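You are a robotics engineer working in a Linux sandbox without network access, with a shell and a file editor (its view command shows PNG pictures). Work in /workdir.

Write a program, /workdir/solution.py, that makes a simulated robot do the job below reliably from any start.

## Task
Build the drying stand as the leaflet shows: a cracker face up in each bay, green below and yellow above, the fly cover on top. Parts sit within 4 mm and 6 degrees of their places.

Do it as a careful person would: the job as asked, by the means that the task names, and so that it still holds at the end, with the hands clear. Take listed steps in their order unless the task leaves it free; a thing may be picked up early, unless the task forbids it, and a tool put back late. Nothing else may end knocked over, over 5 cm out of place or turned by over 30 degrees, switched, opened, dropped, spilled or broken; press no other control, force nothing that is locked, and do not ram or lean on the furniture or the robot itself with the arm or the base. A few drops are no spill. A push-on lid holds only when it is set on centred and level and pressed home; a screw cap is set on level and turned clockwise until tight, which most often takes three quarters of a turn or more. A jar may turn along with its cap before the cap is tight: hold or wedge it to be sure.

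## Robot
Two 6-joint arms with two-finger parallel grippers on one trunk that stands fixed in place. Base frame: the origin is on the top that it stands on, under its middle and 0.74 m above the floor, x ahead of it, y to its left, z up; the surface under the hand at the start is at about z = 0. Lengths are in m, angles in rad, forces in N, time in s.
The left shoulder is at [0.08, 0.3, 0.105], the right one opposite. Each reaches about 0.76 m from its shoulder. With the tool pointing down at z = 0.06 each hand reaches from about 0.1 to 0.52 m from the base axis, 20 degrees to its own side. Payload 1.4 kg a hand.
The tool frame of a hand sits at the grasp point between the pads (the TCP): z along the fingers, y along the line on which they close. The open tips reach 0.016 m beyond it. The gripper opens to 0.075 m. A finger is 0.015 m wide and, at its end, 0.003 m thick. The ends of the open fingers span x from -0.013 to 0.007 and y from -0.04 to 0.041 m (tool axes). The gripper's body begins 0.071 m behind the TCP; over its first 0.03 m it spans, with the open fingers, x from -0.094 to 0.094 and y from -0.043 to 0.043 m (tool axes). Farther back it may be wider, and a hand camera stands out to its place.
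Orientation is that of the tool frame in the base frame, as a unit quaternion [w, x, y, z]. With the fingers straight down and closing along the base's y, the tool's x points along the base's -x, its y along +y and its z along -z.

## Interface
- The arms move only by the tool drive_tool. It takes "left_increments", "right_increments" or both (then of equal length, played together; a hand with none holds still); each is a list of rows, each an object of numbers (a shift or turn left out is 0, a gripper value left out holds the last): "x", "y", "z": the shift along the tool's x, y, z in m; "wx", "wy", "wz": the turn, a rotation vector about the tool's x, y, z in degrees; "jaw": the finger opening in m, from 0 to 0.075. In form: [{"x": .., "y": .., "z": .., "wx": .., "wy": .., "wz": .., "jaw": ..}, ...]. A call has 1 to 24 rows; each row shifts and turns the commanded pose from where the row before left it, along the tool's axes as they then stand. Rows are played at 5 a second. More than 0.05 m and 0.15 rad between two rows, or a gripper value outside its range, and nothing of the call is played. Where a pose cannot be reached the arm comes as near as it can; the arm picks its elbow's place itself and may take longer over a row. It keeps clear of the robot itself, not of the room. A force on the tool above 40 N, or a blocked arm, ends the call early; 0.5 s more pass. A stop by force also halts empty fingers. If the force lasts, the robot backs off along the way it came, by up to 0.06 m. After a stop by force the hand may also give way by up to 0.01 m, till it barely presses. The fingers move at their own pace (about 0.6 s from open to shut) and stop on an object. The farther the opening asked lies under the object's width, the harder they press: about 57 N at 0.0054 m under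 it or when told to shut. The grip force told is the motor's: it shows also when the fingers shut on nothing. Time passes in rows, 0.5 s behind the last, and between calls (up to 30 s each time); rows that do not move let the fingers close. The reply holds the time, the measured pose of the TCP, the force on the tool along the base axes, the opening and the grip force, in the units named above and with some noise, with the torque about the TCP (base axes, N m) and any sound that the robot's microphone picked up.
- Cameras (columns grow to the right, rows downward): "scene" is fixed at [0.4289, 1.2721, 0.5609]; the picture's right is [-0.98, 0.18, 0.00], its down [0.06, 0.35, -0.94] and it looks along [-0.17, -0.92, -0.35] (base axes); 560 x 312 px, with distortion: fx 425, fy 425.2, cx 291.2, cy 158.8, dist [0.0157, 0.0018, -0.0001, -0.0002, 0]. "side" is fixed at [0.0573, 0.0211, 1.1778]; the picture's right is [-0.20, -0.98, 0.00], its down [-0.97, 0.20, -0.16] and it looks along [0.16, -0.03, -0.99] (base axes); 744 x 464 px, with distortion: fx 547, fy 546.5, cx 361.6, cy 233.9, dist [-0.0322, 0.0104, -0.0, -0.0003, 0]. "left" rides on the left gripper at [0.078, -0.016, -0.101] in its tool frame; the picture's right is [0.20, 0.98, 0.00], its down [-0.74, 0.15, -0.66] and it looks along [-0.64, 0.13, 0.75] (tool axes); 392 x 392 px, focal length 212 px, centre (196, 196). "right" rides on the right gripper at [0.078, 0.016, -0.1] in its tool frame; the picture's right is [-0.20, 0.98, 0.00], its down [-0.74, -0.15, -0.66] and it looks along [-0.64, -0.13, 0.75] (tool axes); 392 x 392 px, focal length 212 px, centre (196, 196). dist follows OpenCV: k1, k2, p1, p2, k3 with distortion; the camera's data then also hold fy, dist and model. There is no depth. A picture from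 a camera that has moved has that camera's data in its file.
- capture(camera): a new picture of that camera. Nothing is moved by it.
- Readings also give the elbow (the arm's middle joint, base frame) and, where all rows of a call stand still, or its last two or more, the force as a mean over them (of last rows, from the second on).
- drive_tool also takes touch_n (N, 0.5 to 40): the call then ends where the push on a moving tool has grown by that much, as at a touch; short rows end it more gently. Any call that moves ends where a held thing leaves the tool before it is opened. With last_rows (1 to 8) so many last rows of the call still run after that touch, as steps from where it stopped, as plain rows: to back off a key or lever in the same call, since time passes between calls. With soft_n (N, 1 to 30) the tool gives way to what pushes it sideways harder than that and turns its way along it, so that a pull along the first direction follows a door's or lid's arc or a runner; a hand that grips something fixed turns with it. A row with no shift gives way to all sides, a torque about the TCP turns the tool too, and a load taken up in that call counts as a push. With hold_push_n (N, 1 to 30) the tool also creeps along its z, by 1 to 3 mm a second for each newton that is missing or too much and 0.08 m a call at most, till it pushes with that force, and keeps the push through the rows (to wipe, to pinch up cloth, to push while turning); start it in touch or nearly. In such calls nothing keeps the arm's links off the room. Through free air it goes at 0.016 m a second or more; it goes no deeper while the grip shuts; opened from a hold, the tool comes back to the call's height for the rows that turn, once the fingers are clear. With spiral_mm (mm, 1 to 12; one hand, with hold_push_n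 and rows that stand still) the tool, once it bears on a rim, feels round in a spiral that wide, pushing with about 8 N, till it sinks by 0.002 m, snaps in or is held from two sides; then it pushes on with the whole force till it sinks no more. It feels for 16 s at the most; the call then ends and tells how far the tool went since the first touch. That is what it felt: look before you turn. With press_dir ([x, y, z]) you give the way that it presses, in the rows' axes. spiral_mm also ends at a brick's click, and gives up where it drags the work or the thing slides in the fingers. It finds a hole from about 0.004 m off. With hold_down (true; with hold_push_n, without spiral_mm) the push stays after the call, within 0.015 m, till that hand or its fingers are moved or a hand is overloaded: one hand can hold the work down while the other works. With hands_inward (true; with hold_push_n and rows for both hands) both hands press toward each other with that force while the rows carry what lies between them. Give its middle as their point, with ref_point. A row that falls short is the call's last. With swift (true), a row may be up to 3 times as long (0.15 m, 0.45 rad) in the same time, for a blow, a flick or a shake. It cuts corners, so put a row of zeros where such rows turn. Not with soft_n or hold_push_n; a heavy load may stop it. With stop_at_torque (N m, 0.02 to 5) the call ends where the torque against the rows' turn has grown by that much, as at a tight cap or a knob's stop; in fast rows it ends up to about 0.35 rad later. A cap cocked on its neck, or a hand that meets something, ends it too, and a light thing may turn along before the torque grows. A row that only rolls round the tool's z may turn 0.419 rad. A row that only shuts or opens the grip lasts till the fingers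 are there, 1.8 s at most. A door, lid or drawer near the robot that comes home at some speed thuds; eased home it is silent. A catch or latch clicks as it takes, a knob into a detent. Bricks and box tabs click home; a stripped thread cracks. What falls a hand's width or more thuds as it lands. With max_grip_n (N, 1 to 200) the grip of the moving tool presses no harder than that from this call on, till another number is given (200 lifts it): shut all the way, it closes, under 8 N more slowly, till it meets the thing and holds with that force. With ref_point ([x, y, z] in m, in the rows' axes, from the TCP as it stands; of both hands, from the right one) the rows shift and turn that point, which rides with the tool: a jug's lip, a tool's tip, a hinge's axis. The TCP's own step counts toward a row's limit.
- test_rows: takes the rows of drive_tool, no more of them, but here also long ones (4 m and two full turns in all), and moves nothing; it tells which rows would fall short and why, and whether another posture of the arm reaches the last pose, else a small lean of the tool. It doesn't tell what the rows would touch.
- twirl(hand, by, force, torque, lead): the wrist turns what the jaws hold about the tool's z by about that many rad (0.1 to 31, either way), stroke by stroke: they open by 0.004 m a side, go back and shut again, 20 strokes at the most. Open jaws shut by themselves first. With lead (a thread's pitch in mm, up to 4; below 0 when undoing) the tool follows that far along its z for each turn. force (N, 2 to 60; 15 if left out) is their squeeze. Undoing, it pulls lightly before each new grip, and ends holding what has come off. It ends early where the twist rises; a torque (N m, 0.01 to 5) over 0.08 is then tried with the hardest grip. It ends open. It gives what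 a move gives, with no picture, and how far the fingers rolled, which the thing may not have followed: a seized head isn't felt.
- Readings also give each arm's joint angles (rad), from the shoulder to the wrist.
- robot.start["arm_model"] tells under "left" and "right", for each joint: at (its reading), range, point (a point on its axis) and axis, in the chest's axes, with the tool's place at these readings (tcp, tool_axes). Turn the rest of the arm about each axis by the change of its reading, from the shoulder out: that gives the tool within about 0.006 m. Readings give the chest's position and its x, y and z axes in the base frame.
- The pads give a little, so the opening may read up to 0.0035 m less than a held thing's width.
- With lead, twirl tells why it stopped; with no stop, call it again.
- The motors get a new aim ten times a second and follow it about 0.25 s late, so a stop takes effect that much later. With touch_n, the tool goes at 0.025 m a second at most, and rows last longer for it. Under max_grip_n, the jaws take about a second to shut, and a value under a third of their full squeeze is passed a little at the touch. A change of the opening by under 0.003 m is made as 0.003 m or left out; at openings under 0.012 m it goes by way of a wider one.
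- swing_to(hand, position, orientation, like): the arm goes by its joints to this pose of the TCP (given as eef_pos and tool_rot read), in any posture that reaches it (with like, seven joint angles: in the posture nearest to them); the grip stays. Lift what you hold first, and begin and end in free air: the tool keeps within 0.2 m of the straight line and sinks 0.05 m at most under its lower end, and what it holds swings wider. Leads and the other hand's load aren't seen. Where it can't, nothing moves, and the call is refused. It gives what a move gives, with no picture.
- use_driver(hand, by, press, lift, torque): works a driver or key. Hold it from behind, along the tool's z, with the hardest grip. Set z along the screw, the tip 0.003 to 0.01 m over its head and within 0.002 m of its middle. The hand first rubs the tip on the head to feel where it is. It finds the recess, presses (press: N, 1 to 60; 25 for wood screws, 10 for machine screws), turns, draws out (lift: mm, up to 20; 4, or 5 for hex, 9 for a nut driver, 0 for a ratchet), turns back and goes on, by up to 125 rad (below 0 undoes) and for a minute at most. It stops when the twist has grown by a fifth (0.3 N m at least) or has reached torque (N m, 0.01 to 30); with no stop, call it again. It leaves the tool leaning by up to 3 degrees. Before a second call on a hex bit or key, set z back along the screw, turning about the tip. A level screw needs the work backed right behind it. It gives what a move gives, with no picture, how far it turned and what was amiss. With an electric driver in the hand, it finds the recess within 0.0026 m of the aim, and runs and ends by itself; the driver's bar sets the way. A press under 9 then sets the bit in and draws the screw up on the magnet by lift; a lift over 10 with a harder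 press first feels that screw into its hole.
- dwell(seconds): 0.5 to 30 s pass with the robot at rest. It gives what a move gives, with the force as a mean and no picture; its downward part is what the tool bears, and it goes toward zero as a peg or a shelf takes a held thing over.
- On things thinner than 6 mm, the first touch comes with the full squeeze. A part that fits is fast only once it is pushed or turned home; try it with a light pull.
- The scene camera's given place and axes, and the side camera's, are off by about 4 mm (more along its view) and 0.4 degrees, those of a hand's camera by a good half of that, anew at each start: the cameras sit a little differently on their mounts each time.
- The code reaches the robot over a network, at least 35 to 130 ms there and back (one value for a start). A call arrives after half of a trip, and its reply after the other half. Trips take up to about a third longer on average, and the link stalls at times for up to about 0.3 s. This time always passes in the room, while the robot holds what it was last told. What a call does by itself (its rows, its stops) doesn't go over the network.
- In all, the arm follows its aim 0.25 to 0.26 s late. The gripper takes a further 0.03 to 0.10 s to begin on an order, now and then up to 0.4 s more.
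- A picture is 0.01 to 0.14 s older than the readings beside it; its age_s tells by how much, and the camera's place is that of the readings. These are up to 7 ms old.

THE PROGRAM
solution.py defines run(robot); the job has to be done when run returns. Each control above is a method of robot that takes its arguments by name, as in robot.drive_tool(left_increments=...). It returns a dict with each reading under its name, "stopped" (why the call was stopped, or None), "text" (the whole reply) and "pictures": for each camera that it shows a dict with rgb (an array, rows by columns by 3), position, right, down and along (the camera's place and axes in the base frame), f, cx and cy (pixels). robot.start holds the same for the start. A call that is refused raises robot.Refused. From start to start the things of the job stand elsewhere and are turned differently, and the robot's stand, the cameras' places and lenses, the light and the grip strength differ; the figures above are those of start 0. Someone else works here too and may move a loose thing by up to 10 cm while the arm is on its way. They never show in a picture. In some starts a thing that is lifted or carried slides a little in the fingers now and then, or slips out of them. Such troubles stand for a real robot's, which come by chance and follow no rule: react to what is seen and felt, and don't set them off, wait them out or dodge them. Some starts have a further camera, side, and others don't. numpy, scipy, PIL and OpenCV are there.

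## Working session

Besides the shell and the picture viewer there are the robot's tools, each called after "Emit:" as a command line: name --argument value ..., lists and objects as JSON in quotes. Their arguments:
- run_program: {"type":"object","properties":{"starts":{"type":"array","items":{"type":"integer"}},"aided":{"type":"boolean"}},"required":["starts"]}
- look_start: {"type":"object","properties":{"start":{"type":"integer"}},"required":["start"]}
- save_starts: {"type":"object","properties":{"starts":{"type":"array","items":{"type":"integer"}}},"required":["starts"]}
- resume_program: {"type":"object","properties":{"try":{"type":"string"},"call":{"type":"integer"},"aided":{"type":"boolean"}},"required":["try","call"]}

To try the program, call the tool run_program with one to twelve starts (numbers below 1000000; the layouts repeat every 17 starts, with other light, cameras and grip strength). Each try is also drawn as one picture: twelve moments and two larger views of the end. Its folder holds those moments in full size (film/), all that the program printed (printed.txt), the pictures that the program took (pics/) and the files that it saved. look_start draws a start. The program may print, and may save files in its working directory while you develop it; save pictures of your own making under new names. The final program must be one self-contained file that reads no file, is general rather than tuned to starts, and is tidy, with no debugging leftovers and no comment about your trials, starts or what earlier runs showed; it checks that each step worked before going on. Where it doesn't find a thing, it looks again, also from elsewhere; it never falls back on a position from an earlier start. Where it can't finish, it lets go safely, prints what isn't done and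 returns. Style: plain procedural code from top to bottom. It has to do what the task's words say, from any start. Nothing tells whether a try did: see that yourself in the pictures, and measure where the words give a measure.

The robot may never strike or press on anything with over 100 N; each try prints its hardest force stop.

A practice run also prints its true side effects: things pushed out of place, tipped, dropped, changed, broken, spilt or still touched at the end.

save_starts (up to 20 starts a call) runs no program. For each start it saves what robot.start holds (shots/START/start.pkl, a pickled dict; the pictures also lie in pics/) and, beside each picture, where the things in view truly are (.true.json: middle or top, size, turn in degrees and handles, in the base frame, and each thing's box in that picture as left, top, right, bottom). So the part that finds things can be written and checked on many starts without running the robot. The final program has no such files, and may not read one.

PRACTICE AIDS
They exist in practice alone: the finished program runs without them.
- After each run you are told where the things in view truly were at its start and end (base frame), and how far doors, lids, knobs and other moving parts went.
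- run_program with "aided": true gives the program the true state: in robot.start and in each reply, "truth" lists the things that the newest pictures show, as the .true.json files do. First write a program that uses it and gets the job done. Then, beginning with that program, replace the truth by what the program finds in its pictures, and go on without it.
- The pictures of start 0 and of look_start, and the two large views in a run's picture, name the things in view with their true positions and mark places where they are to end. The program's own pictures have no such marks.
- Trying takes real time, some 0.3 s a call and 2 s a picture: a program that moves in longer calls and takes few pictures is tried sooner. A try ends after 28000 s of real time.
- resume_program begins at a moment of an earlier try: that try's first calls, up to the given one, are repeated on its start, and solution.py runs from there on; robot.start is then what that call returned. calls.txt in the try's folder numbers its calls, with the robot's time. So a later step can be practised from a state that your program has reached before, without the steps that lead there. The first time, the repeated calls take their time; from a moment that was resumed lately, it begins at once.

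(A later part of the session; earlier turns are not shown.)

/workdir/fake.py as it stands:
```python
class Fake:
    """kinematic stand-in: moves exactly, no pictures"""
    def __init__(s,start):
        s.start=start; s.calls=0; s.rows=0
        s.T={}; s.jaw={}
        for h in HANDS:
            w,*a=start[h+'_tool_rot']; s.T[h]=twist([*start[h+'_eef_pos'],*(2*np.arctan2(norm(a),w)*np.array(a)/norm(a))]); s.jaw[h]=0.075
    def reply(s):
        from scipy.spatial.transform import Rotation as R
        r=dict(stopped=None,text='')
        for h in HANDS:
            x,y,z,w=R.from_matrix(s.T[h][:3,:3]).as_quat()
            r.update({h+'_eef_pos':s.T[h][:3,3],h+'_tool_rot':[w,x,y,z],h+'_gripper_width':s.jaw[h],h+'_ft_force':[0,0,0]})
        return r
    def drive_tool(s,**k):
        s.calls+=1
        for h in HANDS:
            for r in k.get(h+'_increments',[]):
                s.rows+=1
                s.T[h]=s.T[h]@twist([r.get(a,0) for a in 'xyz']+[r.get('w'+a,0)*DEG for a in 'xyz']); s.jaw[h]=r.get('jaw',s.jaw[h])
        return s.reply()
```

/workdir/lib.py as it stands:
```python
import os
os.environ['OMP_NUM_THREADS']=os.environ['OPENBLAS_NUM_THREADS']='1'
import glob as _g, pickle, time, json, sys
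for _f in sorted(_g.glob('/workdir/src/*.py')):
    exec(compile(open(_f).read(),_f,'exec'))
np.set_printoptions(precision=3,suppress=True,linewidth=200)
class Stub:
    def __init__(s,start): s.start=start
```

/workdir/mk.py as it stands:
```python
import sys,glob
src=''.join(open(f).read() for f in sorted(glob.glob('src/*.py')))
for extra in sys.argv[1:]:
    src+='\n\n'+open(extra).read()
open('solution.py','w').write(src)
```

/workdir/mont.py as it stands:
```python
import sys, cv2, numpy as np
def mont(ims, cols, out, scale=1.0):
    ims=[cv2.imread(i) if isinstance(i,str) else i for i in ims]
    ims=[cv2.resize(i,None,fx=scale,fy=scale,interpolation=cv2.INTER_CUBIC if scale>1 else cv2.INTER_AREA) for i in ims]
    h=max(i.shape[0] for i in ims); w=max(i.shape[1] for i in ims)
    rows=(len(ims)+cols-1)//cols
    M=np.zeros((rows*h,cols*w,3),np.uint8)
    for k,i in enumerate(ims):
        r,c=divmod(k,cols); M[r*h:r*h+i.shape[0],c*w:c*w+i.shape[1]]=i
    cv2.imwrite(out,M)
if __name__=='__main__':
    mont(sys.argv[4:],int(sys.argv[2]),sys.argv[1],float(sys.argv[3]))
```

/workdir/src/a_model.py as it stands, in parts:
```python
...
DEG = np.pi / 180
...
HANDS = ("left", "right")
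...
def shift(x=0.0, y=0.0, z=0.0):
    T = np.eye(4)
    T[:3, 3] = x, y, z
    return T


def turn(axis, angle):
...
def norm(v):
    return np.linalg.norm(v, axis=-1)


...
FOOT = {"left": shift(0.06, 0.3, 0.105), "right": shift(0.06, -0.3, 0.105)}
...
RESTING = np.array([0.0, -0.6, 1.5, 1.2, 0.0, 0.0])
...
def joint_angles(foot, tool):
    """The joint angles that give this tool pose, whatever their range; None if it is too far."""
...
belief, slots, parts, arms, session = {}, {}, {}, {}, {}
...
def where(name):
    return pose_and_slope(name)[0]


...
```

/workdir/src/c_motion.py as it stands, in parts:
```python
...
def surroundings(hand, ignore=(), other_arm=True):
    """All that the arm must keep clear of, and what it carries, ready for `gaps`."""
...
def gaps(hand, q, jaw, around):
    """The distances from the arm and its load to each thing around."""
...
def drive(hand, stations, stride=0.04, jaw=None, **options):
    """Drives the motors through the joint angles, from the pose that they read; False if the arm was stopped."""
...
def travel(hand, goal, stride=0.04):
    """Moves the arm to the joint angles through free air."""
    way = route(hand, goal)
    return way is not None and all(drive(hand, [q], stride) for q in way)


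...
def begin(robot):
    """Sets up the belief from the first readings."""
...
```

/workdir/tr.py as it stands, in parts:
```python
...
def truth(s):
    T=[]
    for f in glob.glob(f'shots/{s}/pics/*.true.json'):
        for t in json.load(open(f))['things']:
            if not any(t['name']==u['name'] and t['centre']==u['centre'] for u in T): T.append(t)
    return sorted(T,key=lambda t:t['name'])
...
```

```bash
cd /workdir && cat > t4.py <<'E'
exec(open('lib.py').read())
C,P,xs,ys=pickle.load(open('t3.pkl','rb'))
W=np.array([c[3] for c in C]); cams=np.array([c[2][:3,3] for c in C]); L=np.array([c[0]=='left' for c in C])
imp=np.ones(len(P)); x,y=P[:,0],P[:,1]
imp[(y<-0.25)&(x>0.6)]=0; imp[(np.abs(y)<0.2)&(x>0.54)]=0.3
imp[(np.hypot(x-0.06,np.abs(y)-0.3)<0.07)]=0; imp[np.hypot(x+0.01,y)<0.07]=0
imp[(y<-0.2)&(x<0.1)]=0.2
centre=(np.abs(y)<0.3)&(x>0.2)&(x<0.42)
def value(l,r): 
    return (imp*(1-np.exp(-1.0*(l+r)))).sum(-1)+0.5*(centre*((1-np.exp(-0.5*l))+(1-np.exp(-0.5*r)))).sum(-1)
N={'left':7,'right':6}
sel=[]
def pick(sel,hand):
    l=sum((W[i] for i in sel if L[i]),np.zeros(len(P))); r=sum((W[i] for i in sel if not L[i]),np.zeros(len(P)))
    v=value(l+W*L[:,None],r+W*~L[:,None])
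    for i in sel: v-=25*np.exp(-(norm(cams-cams[i])/0.08)**2)
    v[L!=(hand=='left')]=-1e9
    return v.argmax()
for k in range(7):
    for h in HANDS:
        if k<N[h]: sel.append(pick(sel,h))
for it in range(2):
    for k in range(len(sel)):
        sel[k]=pick(sel[:k]+sel[k+1:],C[sel[k]][0])
for h in HANDS:
    for i in sorted([i for i in sel if C[i][0]==h],key=lambda i:(C[i][1][5]>0,C[i][1][0])): print(h,tuple(map(float,C[i][1])),C[i][2][:3,3],C[i][2][:3,2])
tot=W[sel].sum(0).reshape(len(xs),len(ys))
for row in tot[::-1,::-1]: print(''.join('%2d'%min(9,round(v*2)) for v in row))
E
python3 t4.py
```

```text
left (-0.8, 0.3, 1.3, 0.8, 0.8, -1.9) [ 0.256 -0.084  0.413] [ 0.168 -0.363 -0.917]
left (-0.3, 0.1, 1.8, 1.0, 1.0, -1.9) [0.363 0.086 0.341] [-0.2   -0.274 -0.941]
left (0.7, 0.2, 1.5, 1.4, 0.9, -1.5) [0.393 0.418 0.373] [ 0.088 -0.179 -0.98 ]
left (-1.4, -0.2, 1.7, 1.4, -0.5, 1.8) [0.233 0.089 0.371] [-0.161 -0.239 -0.958]
left (-0.8, -0.5, 2.0, 1.4, -0.9, 1.8) [0.252 0.281 0.398] [ 0.29  -0.024 -0.957]
left (-0.0, -0.3, 1.6, 1.4, -0.3, 1.4) [0.228 0.432 0.372] [ 0.605 -0.361 -0.71 ]
left (0.5, -0.8, 2.3, 1.4, -0.3, 1.9) [0.096 0.475 0.271] [ 0.322 -0.289 -0.902]
right (0.2, 0.3, 1.6, 1.2, 1.2, -1.8) [ 0.432 -0.332  0.352] [ 0.113 -0.449 -0.886]
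right (0.3, -0.1, 1.9, 1.3, 1.2, -1.6) [ 0.311 -0.332  0.386] [ 0.284 -0.402 -0.87 ]
right (-0.3, -1.0, 2.2, 1.4, -0.8, 1.9) [ 0.162 -0.203  0.384] [ 0.234  0.082 -0.969]
right (-0.2, -0.3, 1.7, 1.4, -0.1, 1.6) [ 0.312 -0.222  0.345] [ 0.017 -0.574 -0.819]
right (0.2, 0.3, 1.3, 1.4, -0.8, 1.7) [ 0.405 -0.097  0.38 ] [-0.093  0.084 -0.992]
right (1.2, 0.2, 1.1, 1.4, -0.2, 1.4) [0.054 0.064 0.376] [ 0.598  0.134 -0.79 ]
 3 3 3 3 3 3 3 3 3 3 3 4 3 3 3 3 3 3 3 3 3 2 2 3 2 2 4 4 4 5 5 5 4 4 4 4 3 3 3 2 2 2 1 1 1 1
 3 3 3 4 4 4 4 4 4 4 4 4 3 3 3 3 4 4 3 3 3 2 2 2 2 2 2 3 3 6 5 5 5 5 4 4 4 3 3 2 2 2 1 1 1 1
 4 4 4 4 4 4 4 4 4 4 4 4 4 4 4 4 4 4 4 4 3 3 3 3 3 3 3 3 5 5 6 6 5 5 5 4 4 4 3 3 2 2 2 1 1 1
 4 4 4 4 5 5 5 5 5 4 5 4 4 4 4 4 4 4 4 4 4 6 5 4 4 3 3 3 4 6 7 7 6 6 5 5 4 4 4 3 3 2 2 2 1 1
 4 4 5 5 5 6 6 6 4 4 5 5 5 5 5 5 7 7 6 6 6 6 6 5 5 4 4 5 5 6 6 5 5 6 6 5 5 4 4 3 3 2 2 2 1 1
 5 5 5 6 6 6 6 6 5 5 5 5 5 5 5 7 7 7 7 7 6 6 6 6 6 4 5 6 6 5 5 4 4 5 4 3 3 3 4 4 3 3 2 2 1 1
 5 5 6 6 6 7 7 7 7 6 7 6 5 6 6 8 7 7 7 7 7 8 8 7 4 4 6 7 6 5 5 4 4 3 2 4 3 3 4 4 3 3 2 2 2 1
 3 6 7 5 7 5 5 5 5 7 7 7 6 6 6 6 8 9 9 9 9 9 6 6 5 4 6 7 7 6 5 5 4 4 3 2 2 3 3 4 3 3 2 2 2 1
 5 5 5 5 5 5 5 5 6 5 8 8 7 8 8 8 9 9 9 9 9 7 7 6 6 5 6 8 7 7 6 5 4 4 4 3 4 4 5 4 4 3 3 2 2 1
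 3 5 5 6 6 6 6 6 6 7 8 9 9 9 9 9 9 9 9 6 6 7 7 7 6 7 6 8 8 7 7 6 5 4 4 4 6 5 5 3 3 3 2 2 1 1
 3 6 6 6 6 6 6 6 8 6 8 9 9 8 8 8 9 8 8 6 8 7 7 7 6 8 7 7 8 8 7 6 3 3 5 6 5 4 4 3 3 3 2 2 1 1
 4 4 6 6 6 6 6 7 7 6 9 9 9 8 8 8 8 7 8 9 9 8 7 7 9 8 8 7 7 7 7 6 4 3 5 5 5 4 4 3 3 3 2 2 1 1
 4 4 6 6 7 7 7 7 7 6 9 9 9 8 8 8 9 8 8 8 8 9 9 5 9 8 8 7 4 7 7 5 4 3 5 5 4 4 4 3 3 2 2 2 1 1
 4 4 4 7 7 7 7 7 7 7 9 9 9 8 8 9 9 8 8 8 9 9 9 9 9 8 8 6 6 5 5 5 6 7 5 5 4 4 4 3 3 2 2 2 1 1
 4 4 4 7 7 7 5 7 7 7 9 9 9 9 9 9 9 9 9 9 9 9 9 9 9 9 7 6 6 5 5 5 6 7 5 5 4 4 4 3 3 2 2 2 1 1
 4 4 4 5 7 5 5 7 8 7 9 9 9 9 9 9 9 9 9 9 9 9 9 9 9 9 6 6 6 5 5 5 6 7 7 4 4 4 3 3 3 2 2 1 1 1
 2 3 4 5 3 3 3 4 6 5 7 7 8 8 8 9 9 9 9 9 9 9 9 9 7 6 6 6 6 5 5 4 6 7 6 4 4 4 3 3 2 2 2 1 1 1
 2 3 3 5 5 5 5 4 4 4 7 7 7 6 9 9 9 7 9 9 9 9 9 9 9 6 8 6 5 5 5 4 6 5 5 4 2 2 2 3 2 2 2 1 1 1
 2 2 2 3 5 5 5 4 6 6 6 6 6 6 8 9 7 7 7 9 9 9 9 9 8 6 5 6 5 5 5 4 4 3 2 2 3 2 2 2 1 1 1 1 1 1
 2 2 2 2 2 2 5 4 6 6 6 5 5 5 8 6 7 7 7 7 9 7 7 8 8 7 5 5 5 5 4 4 3 3 2 2 2 0 0 0 0 0 0 0 0 0
 2 2 2 2 2 2 2 2 4 4 6 4 5 6 6 4 6 6 6 6 4 4 6 6 7 7 5 4 4 5 4 3 3 3 2 2 1 0 0 0 0 0 0 0 0 0
 0 2 2 2 2 2 2 3 2 2 4 4 4 4 4 4 4 6 6 4 4 4 4 6 7 5 4 4 3 3 4 3 3 2 2 2 0 0 0 0 0 0 0 0 0 0
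 0 2 2 2 2 2 2 2 2 2 4 2 1 1 1 3 3 3 3 3 3 3 3 3 3 3 3 3 2 2 2 3 2 2 2 1 0 0 0 0 0 0 0 0 0 0
```

```bash
cd /workdir && cat > e4.py <<'E'
import pickle,time
SURVEY = {
    "left": [(0.7, 0.2, 1.5, 1.4, 0.9, -1.5), (-0.3, 0.1, 1.8, 1.0, 1.0, -1.9), (-0.8, 0.3, 1.3, 0.8, 0.8, -1.9),
             (-1.4, -0.2, 1.7, 1.4, -0.5, 1.8), (-0.8, -0.5, 2.0, 1.4, -0.9, 1.8), (0.0, -0.3, 1.6, 1.4, -0.3, 1.4),
             (0.5, -0.8, 2.3, 1.4, -0.3, 1.9)],
    "right": [(0.2, 0.3, 1.6, 1.2, 1.2, -1.8), (0.3, -0.1, 1.9, 1.3, 1.2, -1.6), (1.2, -0.1, 1.7, 1.3, 0.7, -1.8),
              (0.2, 0.3, 1.3, 1.4, -0.8, 1.7), (-0.2, -0.3, 1.7, 1.4, -0.1, 1.6), (-0.3, -1.0, 2.2, 1.4, -0.8, 1.9)],
}
def run(robot):
    t0=time.time(); begin(robot); truth=list(robot.start['truth']); pics=[]
    cap=robot.capture
    class R:
        drive_tool=staticmethod(robot.drive_tool)
        @staticmethod
        def capture(camera):
            r=cap(camera=camera); truth.extend(r['truth']); pics.append(r['pictures'][camera]); return r
    session['robot']=R
    for hand in HANDS:
        T=arms[hand]['tool']; z=T[2,3]
        st=[joint_angles(FOOT[hand], shift(z=(0.2-z)*s)@T@turn(Y,-25*DEG*s)) for s in (0.25,0.5,0.75,1)]
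        drive(hand,st); drive(hand,[arms[hand]['q']],jaw=0.004); print(travel(hand,RESTING))
    views=[]
    for hand in HANDS:
        for q in SURVEY[hand]:
            ok=travel(hand,np.array(q))
            if ok: views.append(capture(hand))
            print(hand,ok,np.round(arms[hand]['q']-q,3))
        travel(hand,RESTING)
    pickle.dump(dict(start=robot.start,views=[dict(pic=p,camera=v['camera'],arms=v['arms']) for p,v in zip(pics,views)],truth=truth),open('survey.pkl','wb'))
    print('real',time.time()-t0)
E
cat > t2.py <<'E'
exec(open('lib.py').read()); exec(open('fake.py').read())
exec(open('e4.py').read().split('def run')[0])
st=pickle.load(open('shots/3/start.pkl','rb'))
rb=Fake(st); begin(rb)
for hand in HANDS:
    T=arms[hand]['tool']; z=T[2,3]
    st=[joint_angles(FOOT[hand], shift(z=(0.2-z)*s)@T@turn(Y,-25*DEG*s)) for s in (0.25,0.5,0.75,1)]
    drive(hand,st); drive(hand,[arms[hand]['q']],jaw=0.004); print(travel(hand,RESTING))
for hand in HANDS:
    for q in SURVEY[hand]:
        t=time.process_time(); ok=travel(hand,np.array(q)); t=time.process_time()-t
        print(hand,ok,round(t,1),where(hand+' camera')[:3,3],where(hand+' camera')[:3,2],gaps(hand,np.array(q),0.004,surroundings(hand)))
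    travel(hand,RESTING)
print(rb.calls,rb.rows)
E
python3 t2.py; python3 mk.py e4.py
```

```text
True
True
left True 0.0 [0.393 0.417 0.373] [ 0.088 -0.179 -0.98 ] [0.135 0.257 0.263 0.504 0.123 0.549 0.065 0.07  0.166 0.721 0.526 0.09  1.   ]
left True 0.0 [0.363 0.086 0.341] [-0.2   -0.274 -0.941] [0.136 0.229 0.221 0.382 0.124 0.411 0.066 0.036 0.148 0.467 0.337 0.106 1.   ]
left True 0.0 [ 0.256 -0.084  0.413] [ 0.168 -0.363 -0.917] [0.133 0.209 0.18  0.324 0.121 0.306 0.063 0.067 0.218 0.287 0.132 0.124 1.   ]
left True 0.0 [0.233 0.089 0.371] [-0.161 -0.239 -0.958] [0.134 0.179 0.055 0.332 0.122 0.339 0.064 0.094 0.342 0.418 0.224 0.109 1.   ]
left True 0.0 [0.252 0.28  0.398] [ 0.29  -0.025 -0.957] [0.127 0.235 0.187 0.455 0.115 0.477 0.057 0.098 0.281 0.549 0.341 0.093 1.   ]
left True 0.0 [0.229 0.432 0.372] [ 0.604 -0.363 -0.71 ] [0.133 0.228 0.21  0.482 0.121 0.525 0.063 0.097 0.27  0.685 0.481 0.108 1.   ]
left True 0.0 [0.097 0.475 0.271] [ 0.321 -0.29  -0.902] [0.113 0.197 0.14  0.456 0.101 0.494 0.043 0.039 0.358 0.604 0.395 0.045 1.   ]
right True 0.0 [ 0.432 -0.332  0.352] [ 0.113 -0.449 -0.886] [0.133 0.233 0.238 0.121 0.474 0.063 0.519 0.037 0.094 0.027 0.453 0.076 1.   ]
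right True 0.0 [ 0.311 -0.332  0.386] [ 0.284 -0.402 -0.87 ] [0.136 0.229 0.219 0.124 0.479 0.066 0.522 0.074 0.209 0.033 0.429 0.063 1.   ]
right True 0.0 [ 0.278 -0.103  0.378] [ 0.074  0.202 -0.977] [0.136 0.21  0.105 0.124 0.326 0.066 0.341 0.092 0.272 0.081 0.199 0.107 1.   ]
right True 0.0 [ 0.405 -0.096  0.38 ] [-0.093  0.084 -0.992] [0.133 0.233 0.238 0.121 0.453 0.063 0.48  0.056 0.121 0.105 0.354 0.097 1.   ]
right True 0.0 [ 0.311 -0.221  0.345] [ 0.02  -0.574 -0.819] [0.133 0.228 0.199 0.121 0.482 0.063 0.525 0.084 0.247 0.043 0.445 0.117 1.   ]
right True 0.0 [ 0.162 -0.203  0.384] [ 0.234  0.083 -0.969] [0.101 0.197 0.178 0.089 0.454 0.031 0.487 0.095 0.369 0.075 0.415 0.074 1.   ]
24 283
```

Emit:
run_program --starts '[0,2,3,6,8,10,11,13,15]' --aided true

```text
start 0: the program ran to its end; ended at 73 s after 37 calls; force stops 0; side effects: none; picture: runs/006_start0/film.png
truly, at the start (base frame, m): drying stand base middle [0.327, 0.075, 0.014], turned -88.0 degrees; bamboo post middle [0.229, 0.156, 0.069], turned -91.0 degrees; bamboo post middle [0.228, 0.101, 0.069], turned -91.0 degrees; bamboo post middle [0.227, 0.046, 0.069], turned -91.0 degrees; bamboo post middle [0.226, -0.009, 0.069], turned -91.0 degrees; purple net frame middle [0.363, -0.169, 0.008], turned -3.0 degrees; small green cracker middle [0.242, 0.401, 0.012], turned -59.0 degrees; small green cracker middle [0.148, 0.231, 0.006], turned 118.0 degrees; small green cracker middle [0.502, 0.386, 0.013], turned 159.0 degrees; red net frame middle [0.383, -0.375, 0.008], turned 146.0 degrees; small yellow cracker middle [0.27, 0.32, 0.014], turned 174.0 degrees; small yellow cracker middle [0.108, 0.08, 0.006], turned 12.0 degrees; small yellow cracker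 middle [0.483, 0.237, 0.012], turned 117.0 degrees; white fly cover middle [0.465, 0.049, 0.026], turned 90.0 degrees; cracker board middle [0.37, 0.343, 0.004], turned -96.0 degrees; pink cracker sleeve middle [0.411, 0.493, 0.063], turned -90.0 degrees
truly, at the end (base frame, m): drying stand base middle [0.327, 0.075, 0.014], turned -88.0 degrees; bamboo post middle [0.229, 0.156, 0.069], turned -91.0 degrees; bamboo post middle [0.228, 0.101, 0.069], turned -91.0 degrees; bamboo post middle [0.227, 0.046, 0.069], turned -91.0 degrees; bamboo post middle [0.226, -0.009, 0.069], turned -91.0 degrees; purple net frame middle [0.363, -0.169, 0.008], turned -3.0 degrees; small green cracker middle [0.242, 0.401, 0.012], turned -59.0 degrees; small green cracker middle [0.148, 0.231, 0.006], turned 118.0 degrees; small green cracker middle [0.502, 0.386, 0.013], turned 159.0 degrees; red net frame middle [0.383, -0.375, 0.008], turned 146.0 degrees; small yellow cracker middle [0.27, 0.32, 0.014], turned 174.0 degrees; small yellow cracker middle [0.108, 0.08, 0.006], turned 12.0 degrees; small yellow cracker middle [0.483, 0.237, 0.012], turned 117.0 degrees; white fly cover middle [0.465, 0.049, 0.026], turned 90.0 degrees; cracker board middle [0.37, 0.343, 0.004], turned -96.0 degrees; pink cracker sleeve middle [0.411, 0.493, 0.063], turned -90.0 degrees
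True
True
left True [ 0.    -0.006  0.001  0.002 -0.003  0.011]
left True [ 0.003  0.005 -0.006 -0.009  0.007 -0.012]
left True [-0.002 -0.014  0.005  0.003  0.005 -0.008]
left True [ 0.007  0.007  0.006 -0.015  0.003  0.002]
left True [ 0.007 -0.003 -0.006 -0.017  0.004  0.031]
left True [ 0.001 -0.012  0.015 -0.001 -0.009  0.001]
left True [-0.008  0.008 -0.01  -0.002  0.004 -0.012]
right True [-0.003 -0.006  0.013 -0.024 -0.003 -0.019]
right True [-0.     0.018 -0.016  0.009  0.003  0.004]
right True [0.011 0.    0.009 0.007 0.007 0.014]
right True [ 0.005 -0.004 -0.     0.003 -0.001 -0.004]
right True [-0.001  0.016 -0.017  0.007 -0.004  0.009]
right True [-0.005 -0.006  0.001  0.009  0.002 -0.012]
real 45.738704442977905

start 2: the program ran to its end; ended at 76 s after 37 calls; force stops 0; side effects: none; picture: runs/006_start2/film.png
truly, at the start (base frame, m): drying stand base middle [0.286, -0.19, 0.014], turned -90.0 degrees; bamboo post middle [0.142, -0.094, 0.069], turned -92.0 degrees; bamboo post middle [0.14, -0.149, 0.069], turned -92.0 degrees; bamboo post middle [0.138, -0.204, 0.069], turned -92.0 degrees; bamboo post middle [0.137, -0.259, 0.069], turned -92.0 degrees; purple net frame middle [0.139, -0.462, 0.008], turned 16.0 degrees; small green cracker middle [0.241, 0.165, 0.012], turned 4.0 degrees; small green cracker middle [0.219, 0.049, 0.014], turned -4.0 degrees; small green cracker middle [0.502, 0.084, 0.006], turned 91.0 degrees; red net frame middle [0.34, -0.644, 0.008], turned 2.0 degrees; small yellow cracker middle [0.114, 0.01, 0.006], turned -155.0 degrees; small yellow cracker middle [0.077, 0.126, 0.006], turned -178.0 degrees; small yellow cracker middle [0.402, -0.023, 0.013], turned 114.0 degrees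; white fly cover middle [0.431, -0.195, 0.026], turned -90.0 degrees; green cracker sleeve middle [0.361, 0.325, 0.063], turned -90.0 degrees; green cracker sleeve middle [0.443, 0.325, 0.063], turned -90.0 degrees
truly, at the end (base frame, m): drying stand base middle [0.286, -0.19, 0.014], turned -90.0 degrees; bamboo post middle [0.142, -0.094, 0.069], turned -92.0 degrees; bamboo post middle [0.14, -0.149, 0.069], turned -92.0 degrees; bamboo post middle [0.138, -0.204, 0.069], turned -92.0 degrees; bamboo post middle [0.137, -0.259, 0.069], turned -92.0 degrees; purple net frame middle [0.139, -0.462, 0.008], turned 16.0 degrees; small green cracker middle [0.241, 0.165, 0.012], turned 4.0 degrees; small green cracker middle [0.219, 0.049, 0.014], turned -4.0 degrees; small green cracker middle [0.502, 0.084, 0.006], turned 91.0 degrees; red net frame middle [0.34, -0.644, 0.008], turned 2.0 degrees; small yellow cracker middle [0.114, 0.01, 0.006], turned -155.0 degrees; small yellow cracker middle [0.077, 0.126, 0.006], turned -178.0 degrees; small yellow cracker middle [0.402, -0.023, 0.013], turned 114.0 degrees; white fly cover middle [0.431, -0.195, 0.026], turned -90.0 degrees; green cracker sleeve middle [0.361, 0.325, 0.063], turned -90.0 degrees; pink cracker sleeve middle [0.361, 0.243, 0.063], turned -90.0 degrees
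True
True
left True [ 0.002 -0.005  0.004  0.005 -0.006  0.011]
left True [ 0.     0.003 -0.001 -0.004  0.004 -0.005]
left True [ 0.004  0.006 -0.017  0.007  0.007 -0.005]
left True [-0.003 -0.003  0.012 -0.016 -0.003 -0.007]
left True [-0.001 -0.01   0.    -0.001 -0.007  0.016]
left True [-0.004  0.002 -0.006  0.018 -0.011 -0.004]
left True [-0.031  0.008 -0.005 -0.001  0.001 -0.039]
right True [-0.005 -0.     0.001  0.003  0.003  0.003]
right True [ 0.003  0.02  -0.011  0.012  0.004  0.008]
right True [ 0.012 -0.011  0.026  0.003  0.014  0.014]
right True [ 0.007  0.004 -0.012 -0.002 -0.003 -0.   ]
right True [ 0.005  0.011 -0.011  0.006 -0.002  0.008]
right True [-0.022  0.004 -0.004  0.004 -0.004 -0.027]
real 47.56247138977051

start 3: the program ran to its end; ended at 75 s after 37 calls; force stops 0; side effects: none; picture: runs/006_start3/film.png
truly, at the start (base frame, m): drying stand base middle [0.333, -0.149, 0.014], turned -94.0 degrees; bamboo post middle [0.192, -0.081, 0.069], turned -82.0 degrees; bamboo post middle [0.2, -0.135, 0.069], turned -82.0 degrees; bamboo post middle [0.208, -0.19, 0.069], turned -82.0 degrees; bamboo post middle [0.215, -0.244, 0.069], turned -82.0 degrees; purple net frame middle [0.346, -0.369, 0.008], turned 1.0 degrees; small green cracker middle [0.082, 0.158, 0.006], turned -120.0 degrees; small green cracker middle [0.364, 0.2, 0.014], turned 163.0 degrees; small green cracker middle [0.518, 0.207, 0.012], turned -73.0 degrees; red net frame middle [0.396, -0.541, 0.008], turned 165.0 degrees; small yellow cracker middle [0.277, 0.057, 0.014], turned -104.0 degrees; small yellow cracker middle [0.11, -0.014, 0.006], turned -84.0 degrees; small yellow cracker middle [0.487, 0.053, 0.014], turned -107.0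 degrees; white fly cover middle [0.478, -0.14, 0.026], turned -90.0 degrees; pink cracker sleeve middle [0.411, 0.293, 0.063], turned -90.0 degrees; green cracker sleeve middle [0.411, 0.375, 0.063], turned -90.0 degrees
truly, at the end (base frame, m): drying stand base middle [0.333, -0.149, 0.014], turned -94.0 degrees; bamboo post middle [0.192, -0.081, 0.069], turned -82.0 degrees; bamboo post middle [0.2, -0.135, 0.069], turned -82.0 degrees; bamboo post middle [0.208, -0.19, 0.069], turned -82.0 degrees; bamboo post middle [0.215, -0.244, 0.069], turned -82.0 degrees; purple net frame middle [0.346, -0.369, 0.008], turned 1.0 degrees; small green cracker middle [0.082, 0.158, 0.006], turned -120.0 degrees; small green cracker middle [0.364, 0.2, 0.014], turned 163.0 degrees; small green cracker middle [0.518, 0.207, 0.012], turned -73.0 degrees; red net frame middle [0.396, -0.541, 0.008], turned 165.0 degrees; small yellow cracker middle [0.277, 0.057, 0.014], turned -104.0 degrees; small yellow cracker middle [0.11, -0.014, 0.006], turned -84.0 degrees; small yellow cracker middle [0.487, 0.053, 0.014], turned -107.0 degrees; white fly cover middle [0.478, -0.14, 0.026], turned -90.0 degrees; pink cracker sleeve middle [0.411, 0.293, 0.063], turned -90.0 degrees; blue tin top middle [0.283, 0.334, 0.026], turned -90.0 degrees
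True
True
left True [-0.005 -0.007  0.005 -0.007 -0.009 -0.003]
left True [ 0.003 -0.001 -0.005  0.009  0.007 -0.004]
left True [-0.003 -0.009  0.008 -0.01   0.001 -0.006]
left True [ 0.008 -0.     0.006 -0.01   0.001  0.007]
left True [ 0.008 -0.003 -0.002 -0.011  0.009  0.02 ]
left True [ 0.002 -0.008  0.003 -0.004 -0.007  0.01 ]
left True [-0.015  0.002 -0.007  0.007  0.001 -0.022]
right True [-0.002 -0.006  0.013 -0.012 -0.006 -0.005]
right True [-0.002  0.01  -0.015  0.006  0.002 -0.013]
right True [ 0.006  0.001  0.016 -0.01   0.014  0.008]
right True [ 0.008  0.005 -0.006  0.007  0.003 -0.005]
right True [-0.001  0.004 -0.004  0.006 -0.007  0.008]
right True [-0.009  0.004 -0.001 -0.001  0.004 -0.011]
real 47.79773926734924

start 6: the program ran to its end; ended at 72 s after 37 calls; force stops 0; side effects: none; picture: runs/006_start6/film.png
truly, at the start (base frame, m): drying stand base middle [0.334, -0.139, 0.014], turned -90.0 degrees; bamboo post middle [0.221, -0.113, 0.069], turned -110.0 degrees; bamboo post middle [0.202, -0.165, 0.069], turned -110.0 degrees; bamboo post middle [0.184, -0.217, 0.069], turned -110.0 degrees; bamboo post middle [0.165, -0.269, 0.069], turned -110.0 degrees; purple net frame middle [0.36, -0.395, 0.008], turned 0.0 degrees; small green cracker middle [0.299, 0.197, 0.013], turned -21.0 degrees; small green cracker middle [0.054, 0.119, 0.006], turned -19.0 degrees; small green cracker middle [0.453, 0.205, 0.013], turned -137.0 degrees; red net frame middle [0.476, -0.572, 0.008], turned -162.0 degrees; small yellow cracker middle [0.165, 0.002, 0.006], turned 23.0 degrees; small yellow cracker middle [0.362, 0.071, 0.014], turned 13.0 degrees; small yellow cracker middle [0.447, 0.076, 0.014], turned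 83.0 degrees; white fly cover middle [0.469, -0.172, 0.026], turned 85.0 degrees; pink cracker sleeve middle [0.411, 0.293, 0.063], turned -90.0 degrees; green cracker sleeve middle [0.411, 0.375, 0.063], turned -90.0 degrees
truly, at the end (base frame, m): drying stand base middle [0.334, -0.139, 0.014], turned -90.0 degrees; bamboo post middle [0.221, -0.113, 0.069], turned -110.0 degrees; bamboo post middle [0.202, -0.165, 0.069], turned -110.0 degrees; bamboo post middle [0.184, -0.217, 0.069], turned -110.0 degrees; bamboo post middle [0.165, -0.269, 0.069], turned -110.0 degrees; purple net frame middle [0.36, -0.395, 0.008], turned 0.0 degrees; small green cracker middle [0.299, 0.197, 0.013], turned -21.0 degrees; small green cracker middle [0.054, 0.119, 0.006], turned -19.0 degrees; small green cracker middle [0.453, 0.205, 0.013], turned -137.0 degrees; red net frame middle [0.476, -0.572, 0.008], turned -162.0 degrees; small yellow cracker middle [0.165, 0.002, 0.006], turned 23.0 degrees; small yellow cracker middle [0.362, 0.071, 0.014], turned 13.0 degrees; small yellow cracker middle [0.447, 0.076, 0.014], turned 83.0 degrees; white fly cover middle [0.469, -0.172, 0.026], turned 85.0 degrees; pink cracker sleeve middle [0.411, 0.293, 0.063], turned -90.0 degrees; blue tin top middle [0.283, 0.334, 0.026], turned -90.0 degrees
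True
True
left True [-0.001 -0.01   0.011 -0.009 -0.004  0.001]
left True [ 0.006  0.003 -0.009  0.004  0.004  0.002]
left True [-0.001 -0.009  0.007 -0.002  0.004 -0.01 ]
left True [ 0.009  0.007 -0.002 -0.011  0.006  0.006]
left True [-0.001 -0.007 -0.001 -0.011 -0.002  0.017]
left True [-0.    -0.005  0.014 -0.002 -0.013  0.003]
left True [-0.012  0.004 -0.008  0.005  0.004 -0.018]
right True [-0.004 -0.006  0.007 -0.017 -0.006 -0.011]
right True [ 0.001  0.015 -0.006  0.009  0.002  0.003]
right True [0.008 0.003 0.001 0.008 0.012 0.012]
right True [ 0.007  0.002 -0.001  0.     0.001 -0.002]
right True [-0.002  0.011 -0.01   0.005 -0.002  0.005]
right True [-0.043  0.005 -0.     0.028 -0.021 -0.057]
real 44.85465121269226

start 8: the program ran to its end; ended at 75 s after 37 calls; force stops 0; side effects: none; picture: runs/006_start8/film.png
truly, at the start (base frame, m): drying stand base middle [0.337, 0.052, 0.014], turned -87.0 degrees; bamboo post middle [0.184, 0.094, 0.069], turned -80.0 degrees; bamboo post middle [0.193, 0.04, 0.069], turned -80.0 degrees; bamboo post middle [0.203, -0.014, 0.069], turned -80.0 degrees; bamboo post middle [0.212, -0.068, 0.069], turned -80.0 degrees; purple net frame middle [0.376, -0.168, 0.008], turned 0.0 degrees; small green cracker middle [0.234, 0.352, 0.011], turned 159.0 degrees; small green cracker middle [0.341, 0.393, 0.014], turned 30.0 degrees; small green cracker middle [0.612, 0.399, 0.006], turned 102.0 degrees; red net frame middle [0.313, -0.314, 0.008], turned 9.0 degrees; small yellow cracker middle [0.365, 0.286, 0.014], turned -160.0 degrees; small yellow cracker middle [0.078, 0.156, 0.006], turned 155.0 degrees; small yellow cracker middle [0.48, 0.258, 0.012], turned 171.0 degrees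; white fly cover middle [0.476, 0.042, 0.026], turned -88.0 degrees; cracker board middle [0.371, 0.343, 0.004], turned -85.0 degrees; pink cracker sleeve middle [0.411, 0.493, 0.063], turned -90.0 degrees
truly, at the end (base frame, m): drying stand base middle [0.337, 0.052, 0.014], turned -87.0 degrees; bamboo post middle [0.184, 0.094, 0.069], turned -80.0 degrees; bamboo post middle [0.193, 0.04, 0.069], turned -80.0 degrees; bamboo post middle [0.203, -0.014, 0.069], turned -80.0 degrees; bamboo post middle [0.212, -0.068, 0.069], turned -80.0 degrees; purple net frame middle [0.376, -0.168, 0.008], turned 0.0 degrees; small green cracker middle [0.234, 0.352, 0.011], turned 159.0 degrees; small green cracker middle [0.341, 0.393, 0.014], turned 30.0 degrees; small green cracker middle [0.612, 0.399, 0.006], turned 102.0 degrees; red net frame middle [0.313, -0.314, 0.008], turned 9.0 degrees; small yellow cracker middle [0.365, 0.286, 0.014], turned -160.0 degrees; small yellow cracker middle [0.078, 0.156, 0.006], turned 155.0 degrees; small yellow cracker middle [0.48, 0.258, 0.012], turned 171.0 degrees; white fly cover middle [0.476, 0.042, 0.026], turned -88.0 degrees; cracker board middle [0.371, 0.343, 0.004], turned -85.0 degrees; pink cracker sleeve middle [0.411, 0.493, 0.063], turned -90.0 degrees
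True
True
left True [-0.011  0.006 -0.005 -0.008 -0.017 -0.003]
left True [ 0.011  0.013 -0.02   0.009  0.007  0.004]
left True [-0.009 -0.007  0.011 -0.014 -0.003 -0.013]
left True [ 0.005  0.002 -0.008  0.004  0.007  0.003]
left True [-0.012 -0.013  0.004  0.013 -0.001 -0.009]
left True [-0.007  0.002 -0.001 -0.007 -0.009 -0.001]
left True [-0.015  0.006 -0.005  0.011  0.003 -0.026]
right True [-0.003 -0.015  0.007 -0.005 -0.005 -0.004]
right True [ 0.003  0.03  -0.024  0.026  0.001  0.015]
right True [ 0.012 -0.006  0.015  0.007  0.011  0.017]
right True [ 0.012  0.003 -0.001 -0.007  0.002 -0.002]
right True [ 0.002  0.007 -0.008  0.008 -0.006  0.008]
right True [-0.022  0.008 -0.003  0.013 -0.001 -0.031]
real 47.72272062301636

start 10: the program ran to its end; ended at 72 s after 37 calls; force stops 0; side effects: none; picture: runs/006_start10/film.png
truly, at the start (base frame, m): drying stand base middle [0.347, 0.169, 0.014], turned -92.0 degrees; bamboo post middle [0.233, 0.223, 0.069], turned -90.0 degrees; bamboo post middle [0.233, 0.168, 0.069], turned -90.0 degrees; bamboo post middle [0.233, 0.113, 0.069], turned -90.0 degrees; bamboo post middle [0.233, 0.058, 0.069], turned -90.0 degrees; purple net frame middle [0.354, -0.083, 0.008], turned 2.0 degrees; small green cracker middle [0.142, 0.411, 0.006], turned -17.0 degrees; small green cracker middle [0.289, 0.485, 0.014], turned -76.0 degrees; small green cracker middle [0.573, 0.419, 0.006], turned -55.0 degrees; red net frame middle [0.342, -0.27, 0.008], turned -29.0 degrees; small yellow cracker middle [0.157, 0.26, 0.006], turned -11.0 degrees; small yellow cracker middle [0.148, 0.093, 0.006], turned -126.0 degrees; small yellow cracker middle [0.483, 0.353, 0.013], turned -154.0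 degrees; white fly cover middle [0.473, 0.156, 0.026], turned -89.0 degrees; cracker board middle [0.356, 0.422, 0.004], turned -90.0 degrees; post holder middle [0.233, 0.141, 0.01], turned -90.0 degrees
truly, at the end (base frame, m): drying stand base middle [0.347, 0.169, 0.014], turned -92.0 degrees; bamboo post middle [0.233, 0.223, 0.069], turned -90.0 degrees; bamboo post middle [0.233, 0.168, 0.069], turned -90.0 degrees; bamboo post middle [0.233, 0.113, 0.069], turned -90.0 degrees; bamboo post middle [0.233, 0.058, 0.069], turned -90.0 degrees; purple net frame middle [0.354, -0.083, 0.008], turned 2.0 degrees; small green cracker middle [0.142, 0.411, 0.006], turned -17.0 degrees; small green cracker middle [0.289, 0.485, 0.014], turned -76.0 degrees; small green cracker middle [0.573, 0.419, 0.006], turned -55.0 degrees; red net frame middle [0.342, -0.27, 0.008], turned -29.0 degrees; small yellow cracker middle [0.157, 0.26, 0.006], turned -11.0 degrees; small yellow cracker middle [0.148, 0.093, 0.006], turned -126.0 degrees; small yellow cracker middle [0.483, 0.353, 0.013], turned -154.0 degrees; white fly cover middle [0.473, 0.156, 0.026], turned -89.0 degrees; cracker board middle [0.356, 0.422, 0.004], turned -90.0 degrees; post holder middle [0.233, 0.141, 0.01], turned -90.0 degrees
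True
True
left True [-0.012  0.002 -0.017 -0.001 -0.009 -0.009]
left True [ 0.01  -0.004  0.002 -0.005  0.009 -0.007]
left True [ 0.001 -0.006 -0.004  0.01   0.009 -0.006]
left True [ 0.005  0.002  0.014 -0.024 -0.002  0.002]
left True [ 0.004 -0.008 -0.002 -0.005  0.003  0.016]
left True [-0.014 -0.    -0.002 -0.003 -0.013 -0.008]
left True [ 0.003 -0.004 -0.002  0.003  0.003  0.001]
right True [-0.    -0.004  0.001  0.009 -0.009  0.002]
right True [-0.003  0.009  0.001 -0.022  0.004 -0.028]
right True [0.009 0.009 0.001 0.008 0.014 0.016]
right True [ 0.008 -0.004 -0.004  0.007  0.009 -0.01 ]
right True [ 0.003  0.009  0.002  0.001 -0.004  0.009]
right True [-0.018  0.009 -0.013  0.034 -0.007 -0.027]
real 46.28616762161255

start 11: the program ran to its end; ended at 74 s after 37 calls; force stops 0; side effects: none; picture: runs/006_start11/film.png
truly, at the start (base frame, m): drying stand base middle [0.35, 0.04, 0.014], turned -90.0 degrees; bamboo post middle [0.184, 0.122, 0.069], turned -88.0 degrees; bamboo post middle [0.186, 0.067, 0.069], turned -88.0 degrees; bamboo post middle [0.188, 0.013, 0.069], turned -88.0 degrees; bamboo post middle [0.19, -0.042, 0.069], turned -88.0 degrees; purple net frame middle [0.362, -0.193, 0.008], turned 11.0 degrees; small green cracker middle [0.17, 0.365, 0.01], turned 167.0 degrees; small green cracker middle [0.277, 0.414, 0.014], turned -95.0 degrees; small green cracker middle [0.521, 0.326, 0.006], turned 107.0 degrees; red net frame middle [0.403, -0.382, 0.008], turned 158.0 degrees; small yellow cracker middle [0.188, 0.276, 0.011], turned 44.0 degrees; small yellow cracker middle [0.404, 0.421, 0.014], turned 95.0 degrees; small yellow cracker middle [0.425, 0.277, 0.014], turned -155.0 degrees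; white fly cover middle [0.48, 0.053, 0.026], turned -92.0 degrees; cracker board middle [0.322, 0.339, 0.004], turned -79.0 degrees; pink cracker sleeve middle [0.411, 0.493, 0.063], turned -90.0 degrees
truly, at the end (base frame, m): drying stand base middle [0.35, 0.04, 0.014], turned -90.0 degrees; bamboo post middle [0.184, 0.122, 0.069], turned -88.0 degrees; bamboo post middle [0.186, 0.067, 0.069], turned -88.0 degrees; bamboo post middle [0.188, 0.013, 0.069], turned -88.0 degrees; bamboo post middle [0.19, -0.042, 0.069], turned -88.0 degrees; purple net frame middle [0.362, -0.193, 0.008], turned 11.0 degrees; small green cracker middle [0.17, 0.365, 0.01], turned 167.0 degrees; small green cracker middle [0.277, 0.414, 0.014], turned -95.0 degrees; small green cracker middle [0.521, 0.326, 0.006], turned 107.0 degrees; red net frame middle [0.403, -0.382, 0.008], turned 158.0 degrees; small yellow cracker middle [0.188, 0.276, 0.011], turned 44.0 degrees; small yellow cracker middle [0.404, 0.421, 0.014], turned 95.0 degrees; small yellow cracker middle [0.425, 0.277, 0.014], turned -155.0 degrees; white fly cover middle [0.48, 0.053, 0.026], turned -92.0 degrees; cracker board middle [0.322, 0.339, 0.004], turned -79.0 degrees; pink cracker sleeve middle [0.411, 0.493, 0.063], turned -90.0 degrees
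True
True
left True [-0.001 -0.001  0.    -0.004 -0.005  0.002]
left True [-0.002  0.004 -0.014 -0.001  0.001 -0.022]
left True [ 0.008 -0.014  0.019 -0.007  0.011  0.005]
left True [-0.002  0.012 -0.003 -0.007  0.002 -0.01 ]
left True [ 0.007 -0.002 -0.006 -0.014  0.     0.027]
left True [-0.001 -0.01   0.01  -0.006 -0.009  0.007]
left True [-0.013  0.012 -0.005  0.003  0.006 -0.021]
right True [-0.005  0.003 -0.009  0.003 -0.006 -0.005]
right True [-0.003  0.007 -0.003  0.003  0.003  0.002]
right True [ 0.006  0.007  0.009 -0.001  0.008  0.009]
right True [ 0.006 -0.002  0.001  0.    -0.003 -0.009]
right True [-0.001  0.015 -0.02   0.011 -0.004  0.003]
right True [ 0.021 -0.008  0.001 -0.013  0.021  0.023]
real 46.00581455230713

start 13: the program ran to its end; ended at 73 s after 37 calls; force stops 0; side effects: none; picture: runs/006_start13/film.png
truly, at the start (base frame, m): drying stand base middle [0.276, 0.126, 0.014], turned -89.0 degrees; bamboo post middle [0.164, 0.16, 0.069], turned -86.0 degrees; bamboo post middle [0.169, 0.105, 0.069], turned -86.0 degrees; bamboo post middle [0.173, 0.05, 0.069], turned -86.0 degrees; bamboo post middle [0.177, -0.004, 0.069], turned -86.0 degrees; purple net frame middle [0.296, -0.102, 0.008], turned -3.0 degrees; small green cracker middle [0.139, 0.415, 0.006], turned -31.0 degrees; small green cracker middle [0.32, 0.432, 0.014], turned -22.0 degrees; small green cracker middle [0.227, 0.433, 0.014], turned -14.0 degrees; red net frame middle [0.277, -0.298, 0.008], turned -162.0 degrees; small yellow cracker middle [0.447, 0.406, 0.013], turned 5.0 degrees; small yellow cracker middle [0.031, 0.142, 0.006], turned -17.0 degrees; small yellow cracker middle [0.41, 0.292, 0.012], turned -108.0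 degrees; white fly cover middle [0.416, 0.092, 0.026], turned -92.0 degrees; cracker board middle [0.319, 0.389, 0.004], turned -92.0 degrees; pink cracker sleeve middle [0.361, 0.543, 0.063], turned -90.0 degrees
truly, at the end (base frame, m): drying stand base middle [0.276, 0.126, 0.014], turned -89.0 degrees; bamboo post middle [0.164, 0.16, 0.069], turned -86.0 degrees; bamboo post middle [0.169, 0.105, 0.069], turned -86.0 degrees; bamboo post middle [0.173, 0.05, 0.069], turned -86.0 degrees; bamboo post middle [0.177, -0.004, 0.069], turned -86.0 degrees; purple net frame middle [0.296, -0.102, 0.008], turned -3.0 degrees; small green cracker middle [0.139, 0.415, 0.006], turned -31.0 degrees; small green cracker middle [0.32, 0.432, 0.014], turned -22.0 degrees; small green cracker middle [0.227, 0.433, 0.014], turned -14.0 degrees; red net frame middle [0.277, -0.298, 0.008], turned -162.0 degrees; small yellow cracker middle [0.447, 0.406, 0.013], turned 5.0 degrees; small yellow cracker middle [0.031, 0.142, 0.006], turned -17.0 degrees; small yellow cracker middle [0.41, 0.292, 0.012], turned -108.0 degrees; white fly cover middle [0.416, 0.092, 0.026], turned -92.0 degrees; cracker board middle [0.319, 0.389, 0.004], turned -92.0 degrees; pink cracker sleeve middle [0.361, 0.543, 0.063], turned -90.0 degrees
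True
True
left True [-0.001 -0.004  0.003  0.004 -0.007  0.001]
left True [ 0.005  0.     0.008 -0.008  0.     0.   ]
left True [ 0.002  0.004 -0.017  0.009  0.007 -0.009]
left True [ 0.002 -0.001  0.01  -0.02  -0.002  0.   ]
left True [ 0.008 -0.003 -0.007 -0.014  0.002  0.027]
left True [-0.007 -0.011  0.016 -0.005 -0.015  0.002]
left True [-0.016  0.005 -0.01   0.001  0.002 -0.02 ]
right True [-0.003 -0.001 -0.     0.007 -0.002  0.002]
right True [-0.002  0.006 -0.001 -0.004  0.004 -0.002]
right True [ 0.011  0.004 -0.     0.012  0.008  0.017]
right True [ 0.005 -0.002  0.002 -0.001 -0.    -0.009]
right True [ 0.006  0.013 -0.009 -0.001 -0.001  0.009]
right True [ 0.018 -0.003 -0.007 -0.001  0.019  0.021]
real 44.981656074523926

start 15: the program ran to its end; ended at 76 s after 37 calls; force stops 0; side effects: none; picture: runs/006_start15/film.png
truly, at the start (base frame, m): drying stand base middle [0.332, -0.152, 0.014], turned -90.0 degrees; bamboo post middle [0.229, -0.111, 0.069], turned -113.0 degrees; bamboo post middle [0.208, -0.161, 0.069], turned -113.0 degrees; bamboo post middle [0.187, -0.212, 0.069], turned -113.0 degrees; bamboo post middle [0.165, -0.263, 0.069], turned -112.0 degrees; purple net frame middle [0.322, -0.368, 0.008], turned -179.0 degrees; small green cracker middle [0.351, 0.159, 0.014], turned -96.0 degrees; small green cracker middle [0.064, 0.127, 0.006], turned -118.0 degrees; small green cracker middle [0.451, 0.216, 0.012], turned -93.0 degrees; red net frame middle [0.439, -0.588, 0.008], turned 45.0 degrees; small yellow cracker middle [0.271, 0.079, 0.014], turned -60.0 degrees; small yellow cracker middle [0.538, 0.125, 0.006], turned 62.0 degrees; small yellow cracker middle [0.082, -0.096, 0.006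], turned 104.0 degrees; white fly cover middle [0.465, -0.134, 0.026], turned -94.0 degrees; pink cracker sleeve middle [0.411, 0.293, 0.063], turned -90.0 degrees; green cracker sleeve middle [0.411, 0.375, 0.063], turned -90.0 degrees
truly, at the end (base frame, m): drying stand base middle [0.332, -0.152, 0.014], turned -90.0 degrees; bamboo post middle [0.229, -0.111, 0.069], turned -113.0 degrees; bamboo post middle [0.208, -0.161, 0.069], turned -113.0 degrees; bamboo post middle [0.187, -0.212, 0.069], turned -113.0 degrees; bamboo post middle [0.165, -0.263, 0.069], turned -112.0 degrees; purple net frame middle [0.322, -0.368, 0.008], turned -179.0 degrees; small green cracker middle [0.351, 0.159, 0.014], turned -96.0 degrees; small green cracker middle [0.064, 0.127, 0.006], turned -118.0 degrees; small green cracker middle [0.451, 0.216, 0.012], turned -93.0 degrees; red net frame middle [0.439, -0.588, 0.008], turned 45.0 degrees; small yellow cracker middle [0.271, 0.079, 0.014], turned -60.0 degrees; small yellow cracker middle [0.538, 0.125, 0.006], turned 62.0 degrees; small yellow cracker middle [0.082, -0.096, 0.006], turned 104.0 degrees; white fly cover middle [0.465, -0.134, 0.026], turned -94.0 degrees; pink cracker sleeve middle [0.411, 0.293, 0.063], turned -90.0 degrees; blue tin top middle [0.283, 0.334, 0.026], turned -90.0 degrees
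True
True
left True [ 0.002 -0.012  0.016 -0.011 -0.009  0.001]
left True [ 0.01  -0.002 -0.007  0.019  0.01   0.004]
left True [-0.002 -0.009  0.011 -0.014  0.008 -0.009]
left True [ 0.007  0.017 -0.012 -0.004 -0.001  0.001]
left True [ 0.007 -0.01  -0.    -0.019  0.001  0.028]
left True [-0.001 -0.001  0.001  0.004 -0.01   0.005]
left True [-0.02   0.006 -0.    -0.    -0.003 -0.028]
right True [-0.004 -0.003  0.003 -0.007 -0.005 -0.007]
right True [-0.001  0.005 -0.004 -0.002  0.001 -0.015]
right True [ 0.004  0.     0.015 -0.004  0.009  0.005]
right True [ 0.009 -0.003  0.001 -0.005  0.001  0.   ]
right True [ 0.     0.007 -0.008  0.01  -0.005  0.005]
right True [-0.006  0.002 -0.002  0.005  0.    -0.007]
real 47.48033833503723
```

```bash
cd /workdir && cat > sv.py <<'E'
import pickle,sys,cv2
from mont import mont
d=pickle.load(open(sys.argv[1],'rb'))
mont([v['pic']['rgb'][...,::-1] for v in d['views']],5,'v/m.png',float(sys.argv[2]) if len(sys.argv)>2 else 0.9)
E
python3 sv.py runs/006_start2/survey.pkl; python3 -c "
import pickle
d=pickle.load(open('runs/006_start2/survey.pkl','rb'))
seen=set()
for t in d['truth']:
    k=t['name'] if 'name' in t else str(t)[:30]
    if k not in seen: seen.add(k); print(t)
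"
```

```text
{'name': 'drying stand base', 'centre': [0.286, -0.19, 0.014], 'size': [0.292, 0.116, 0.028], 'yaw': -90.0, 'tilt': 0, 'foot_top_z': [0.0, 0.028]}
{'name': 'bamboo post', 'centre': [0.142, -0.094, 0.069], 'size': [0.021, 0.021, 0.127], 'yaw': -92.0, 'tilt': 0, 'foot_top_z': [0.005, 0.132]}
{'name': 'purple net frame', 'centre': [0.139, -0.462, 0.008], 'size': [0.292, 0.092, 0.016], 'yaw': 16.0, 'tilt': 0, 'foot_top_z': [0.0, 0.016]}
{'name': 'small green cracker', 'centre': [0.241, 0.165, 0.012], 'size': [0.055, 0.055, 0.012], 'yaw': 4.0, 'tilt': 14, 'foot_top_z': [-0.001, 0.026]}
{'name': 'red net frame', 'centre': [0.34, -0.644, 0.008], 'size': [0.292, 0.092, 0.016], 'yaw': 2.0, 'tilt': 0, 'foot_top_z': [0.0, 0.016]}
{'name': 'small yellow cracker', 'centre': [0.114, 0.01, 0.006], 'size': [0.055, 0.055, 0.012], 'yaw': -155.0, 'tilt': 0, 'foot_top_z': [0.0, 0.012]}
{'name': 'white fly cover', 'centre': [0.431, -0.195, 0.026], 'size': [0.224, 0.092, 0.052], 'yaw': -90.0, 'tilt': 0, 'foot_top_z': [0.0, 0.052]}
{'name': 'green cracker sleeve', 'centre': [0.361, 0.325, 0.063], 'size': [0.05, 0.05, 0.126], 'yaw': -90.0, 'tilt': 0, 'foot_top_z': [0.0, 0.126]}
{'name': 'cracker board', 'centre': [0.313, 0.071, 0.004], 'size': [0.165, 0.245, 0.008], 'yaw': -93.0, 'tilt': 0, 'foot_top_z': [0.0, 0.008]}
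{'name': 'pink cracker sleeve', 'centre': [0.361, 0.243, 0.063], 'size': [0.05, 0.05, 0.126], 'yaw': -90.0, 'tilt': 0, 'foot_top_z': [0.0, 0.126]}
{'name': 'post holder', 'centre': [0.139, -0.177, 0.01], 'size': [0.22, 0.036, 0.02], 'yaw': -92.0, 'tilt': 0, 'foot_top_z': [0.0, 0.02]}
{'name': 'blue shop tin', 'centre': [0.266, 0.46, 0.058], 'size': [0.142, 0.142, 0.115], 'yaw': -90.0, 'tilt': 0, 'foot_top_z': [0.0, 0.115]}
{'name': 'blue tin top', 'centre': [0.233, 0.284, 0.026], 'size': [0.144, 0.144, 0.051], 'yaw': -90.0, 'tilt': 0, 'foot_top_z': [0.0, 0.051]}
{'name': 'stand leaflet', 'centre': [0.597, -0.177, 0.133], 'size': [0.42, 0.193, 0.265], 'yaw': -91.0, 'tilt': 0, 'foot_top_z': [0.0, 0.265]}
```

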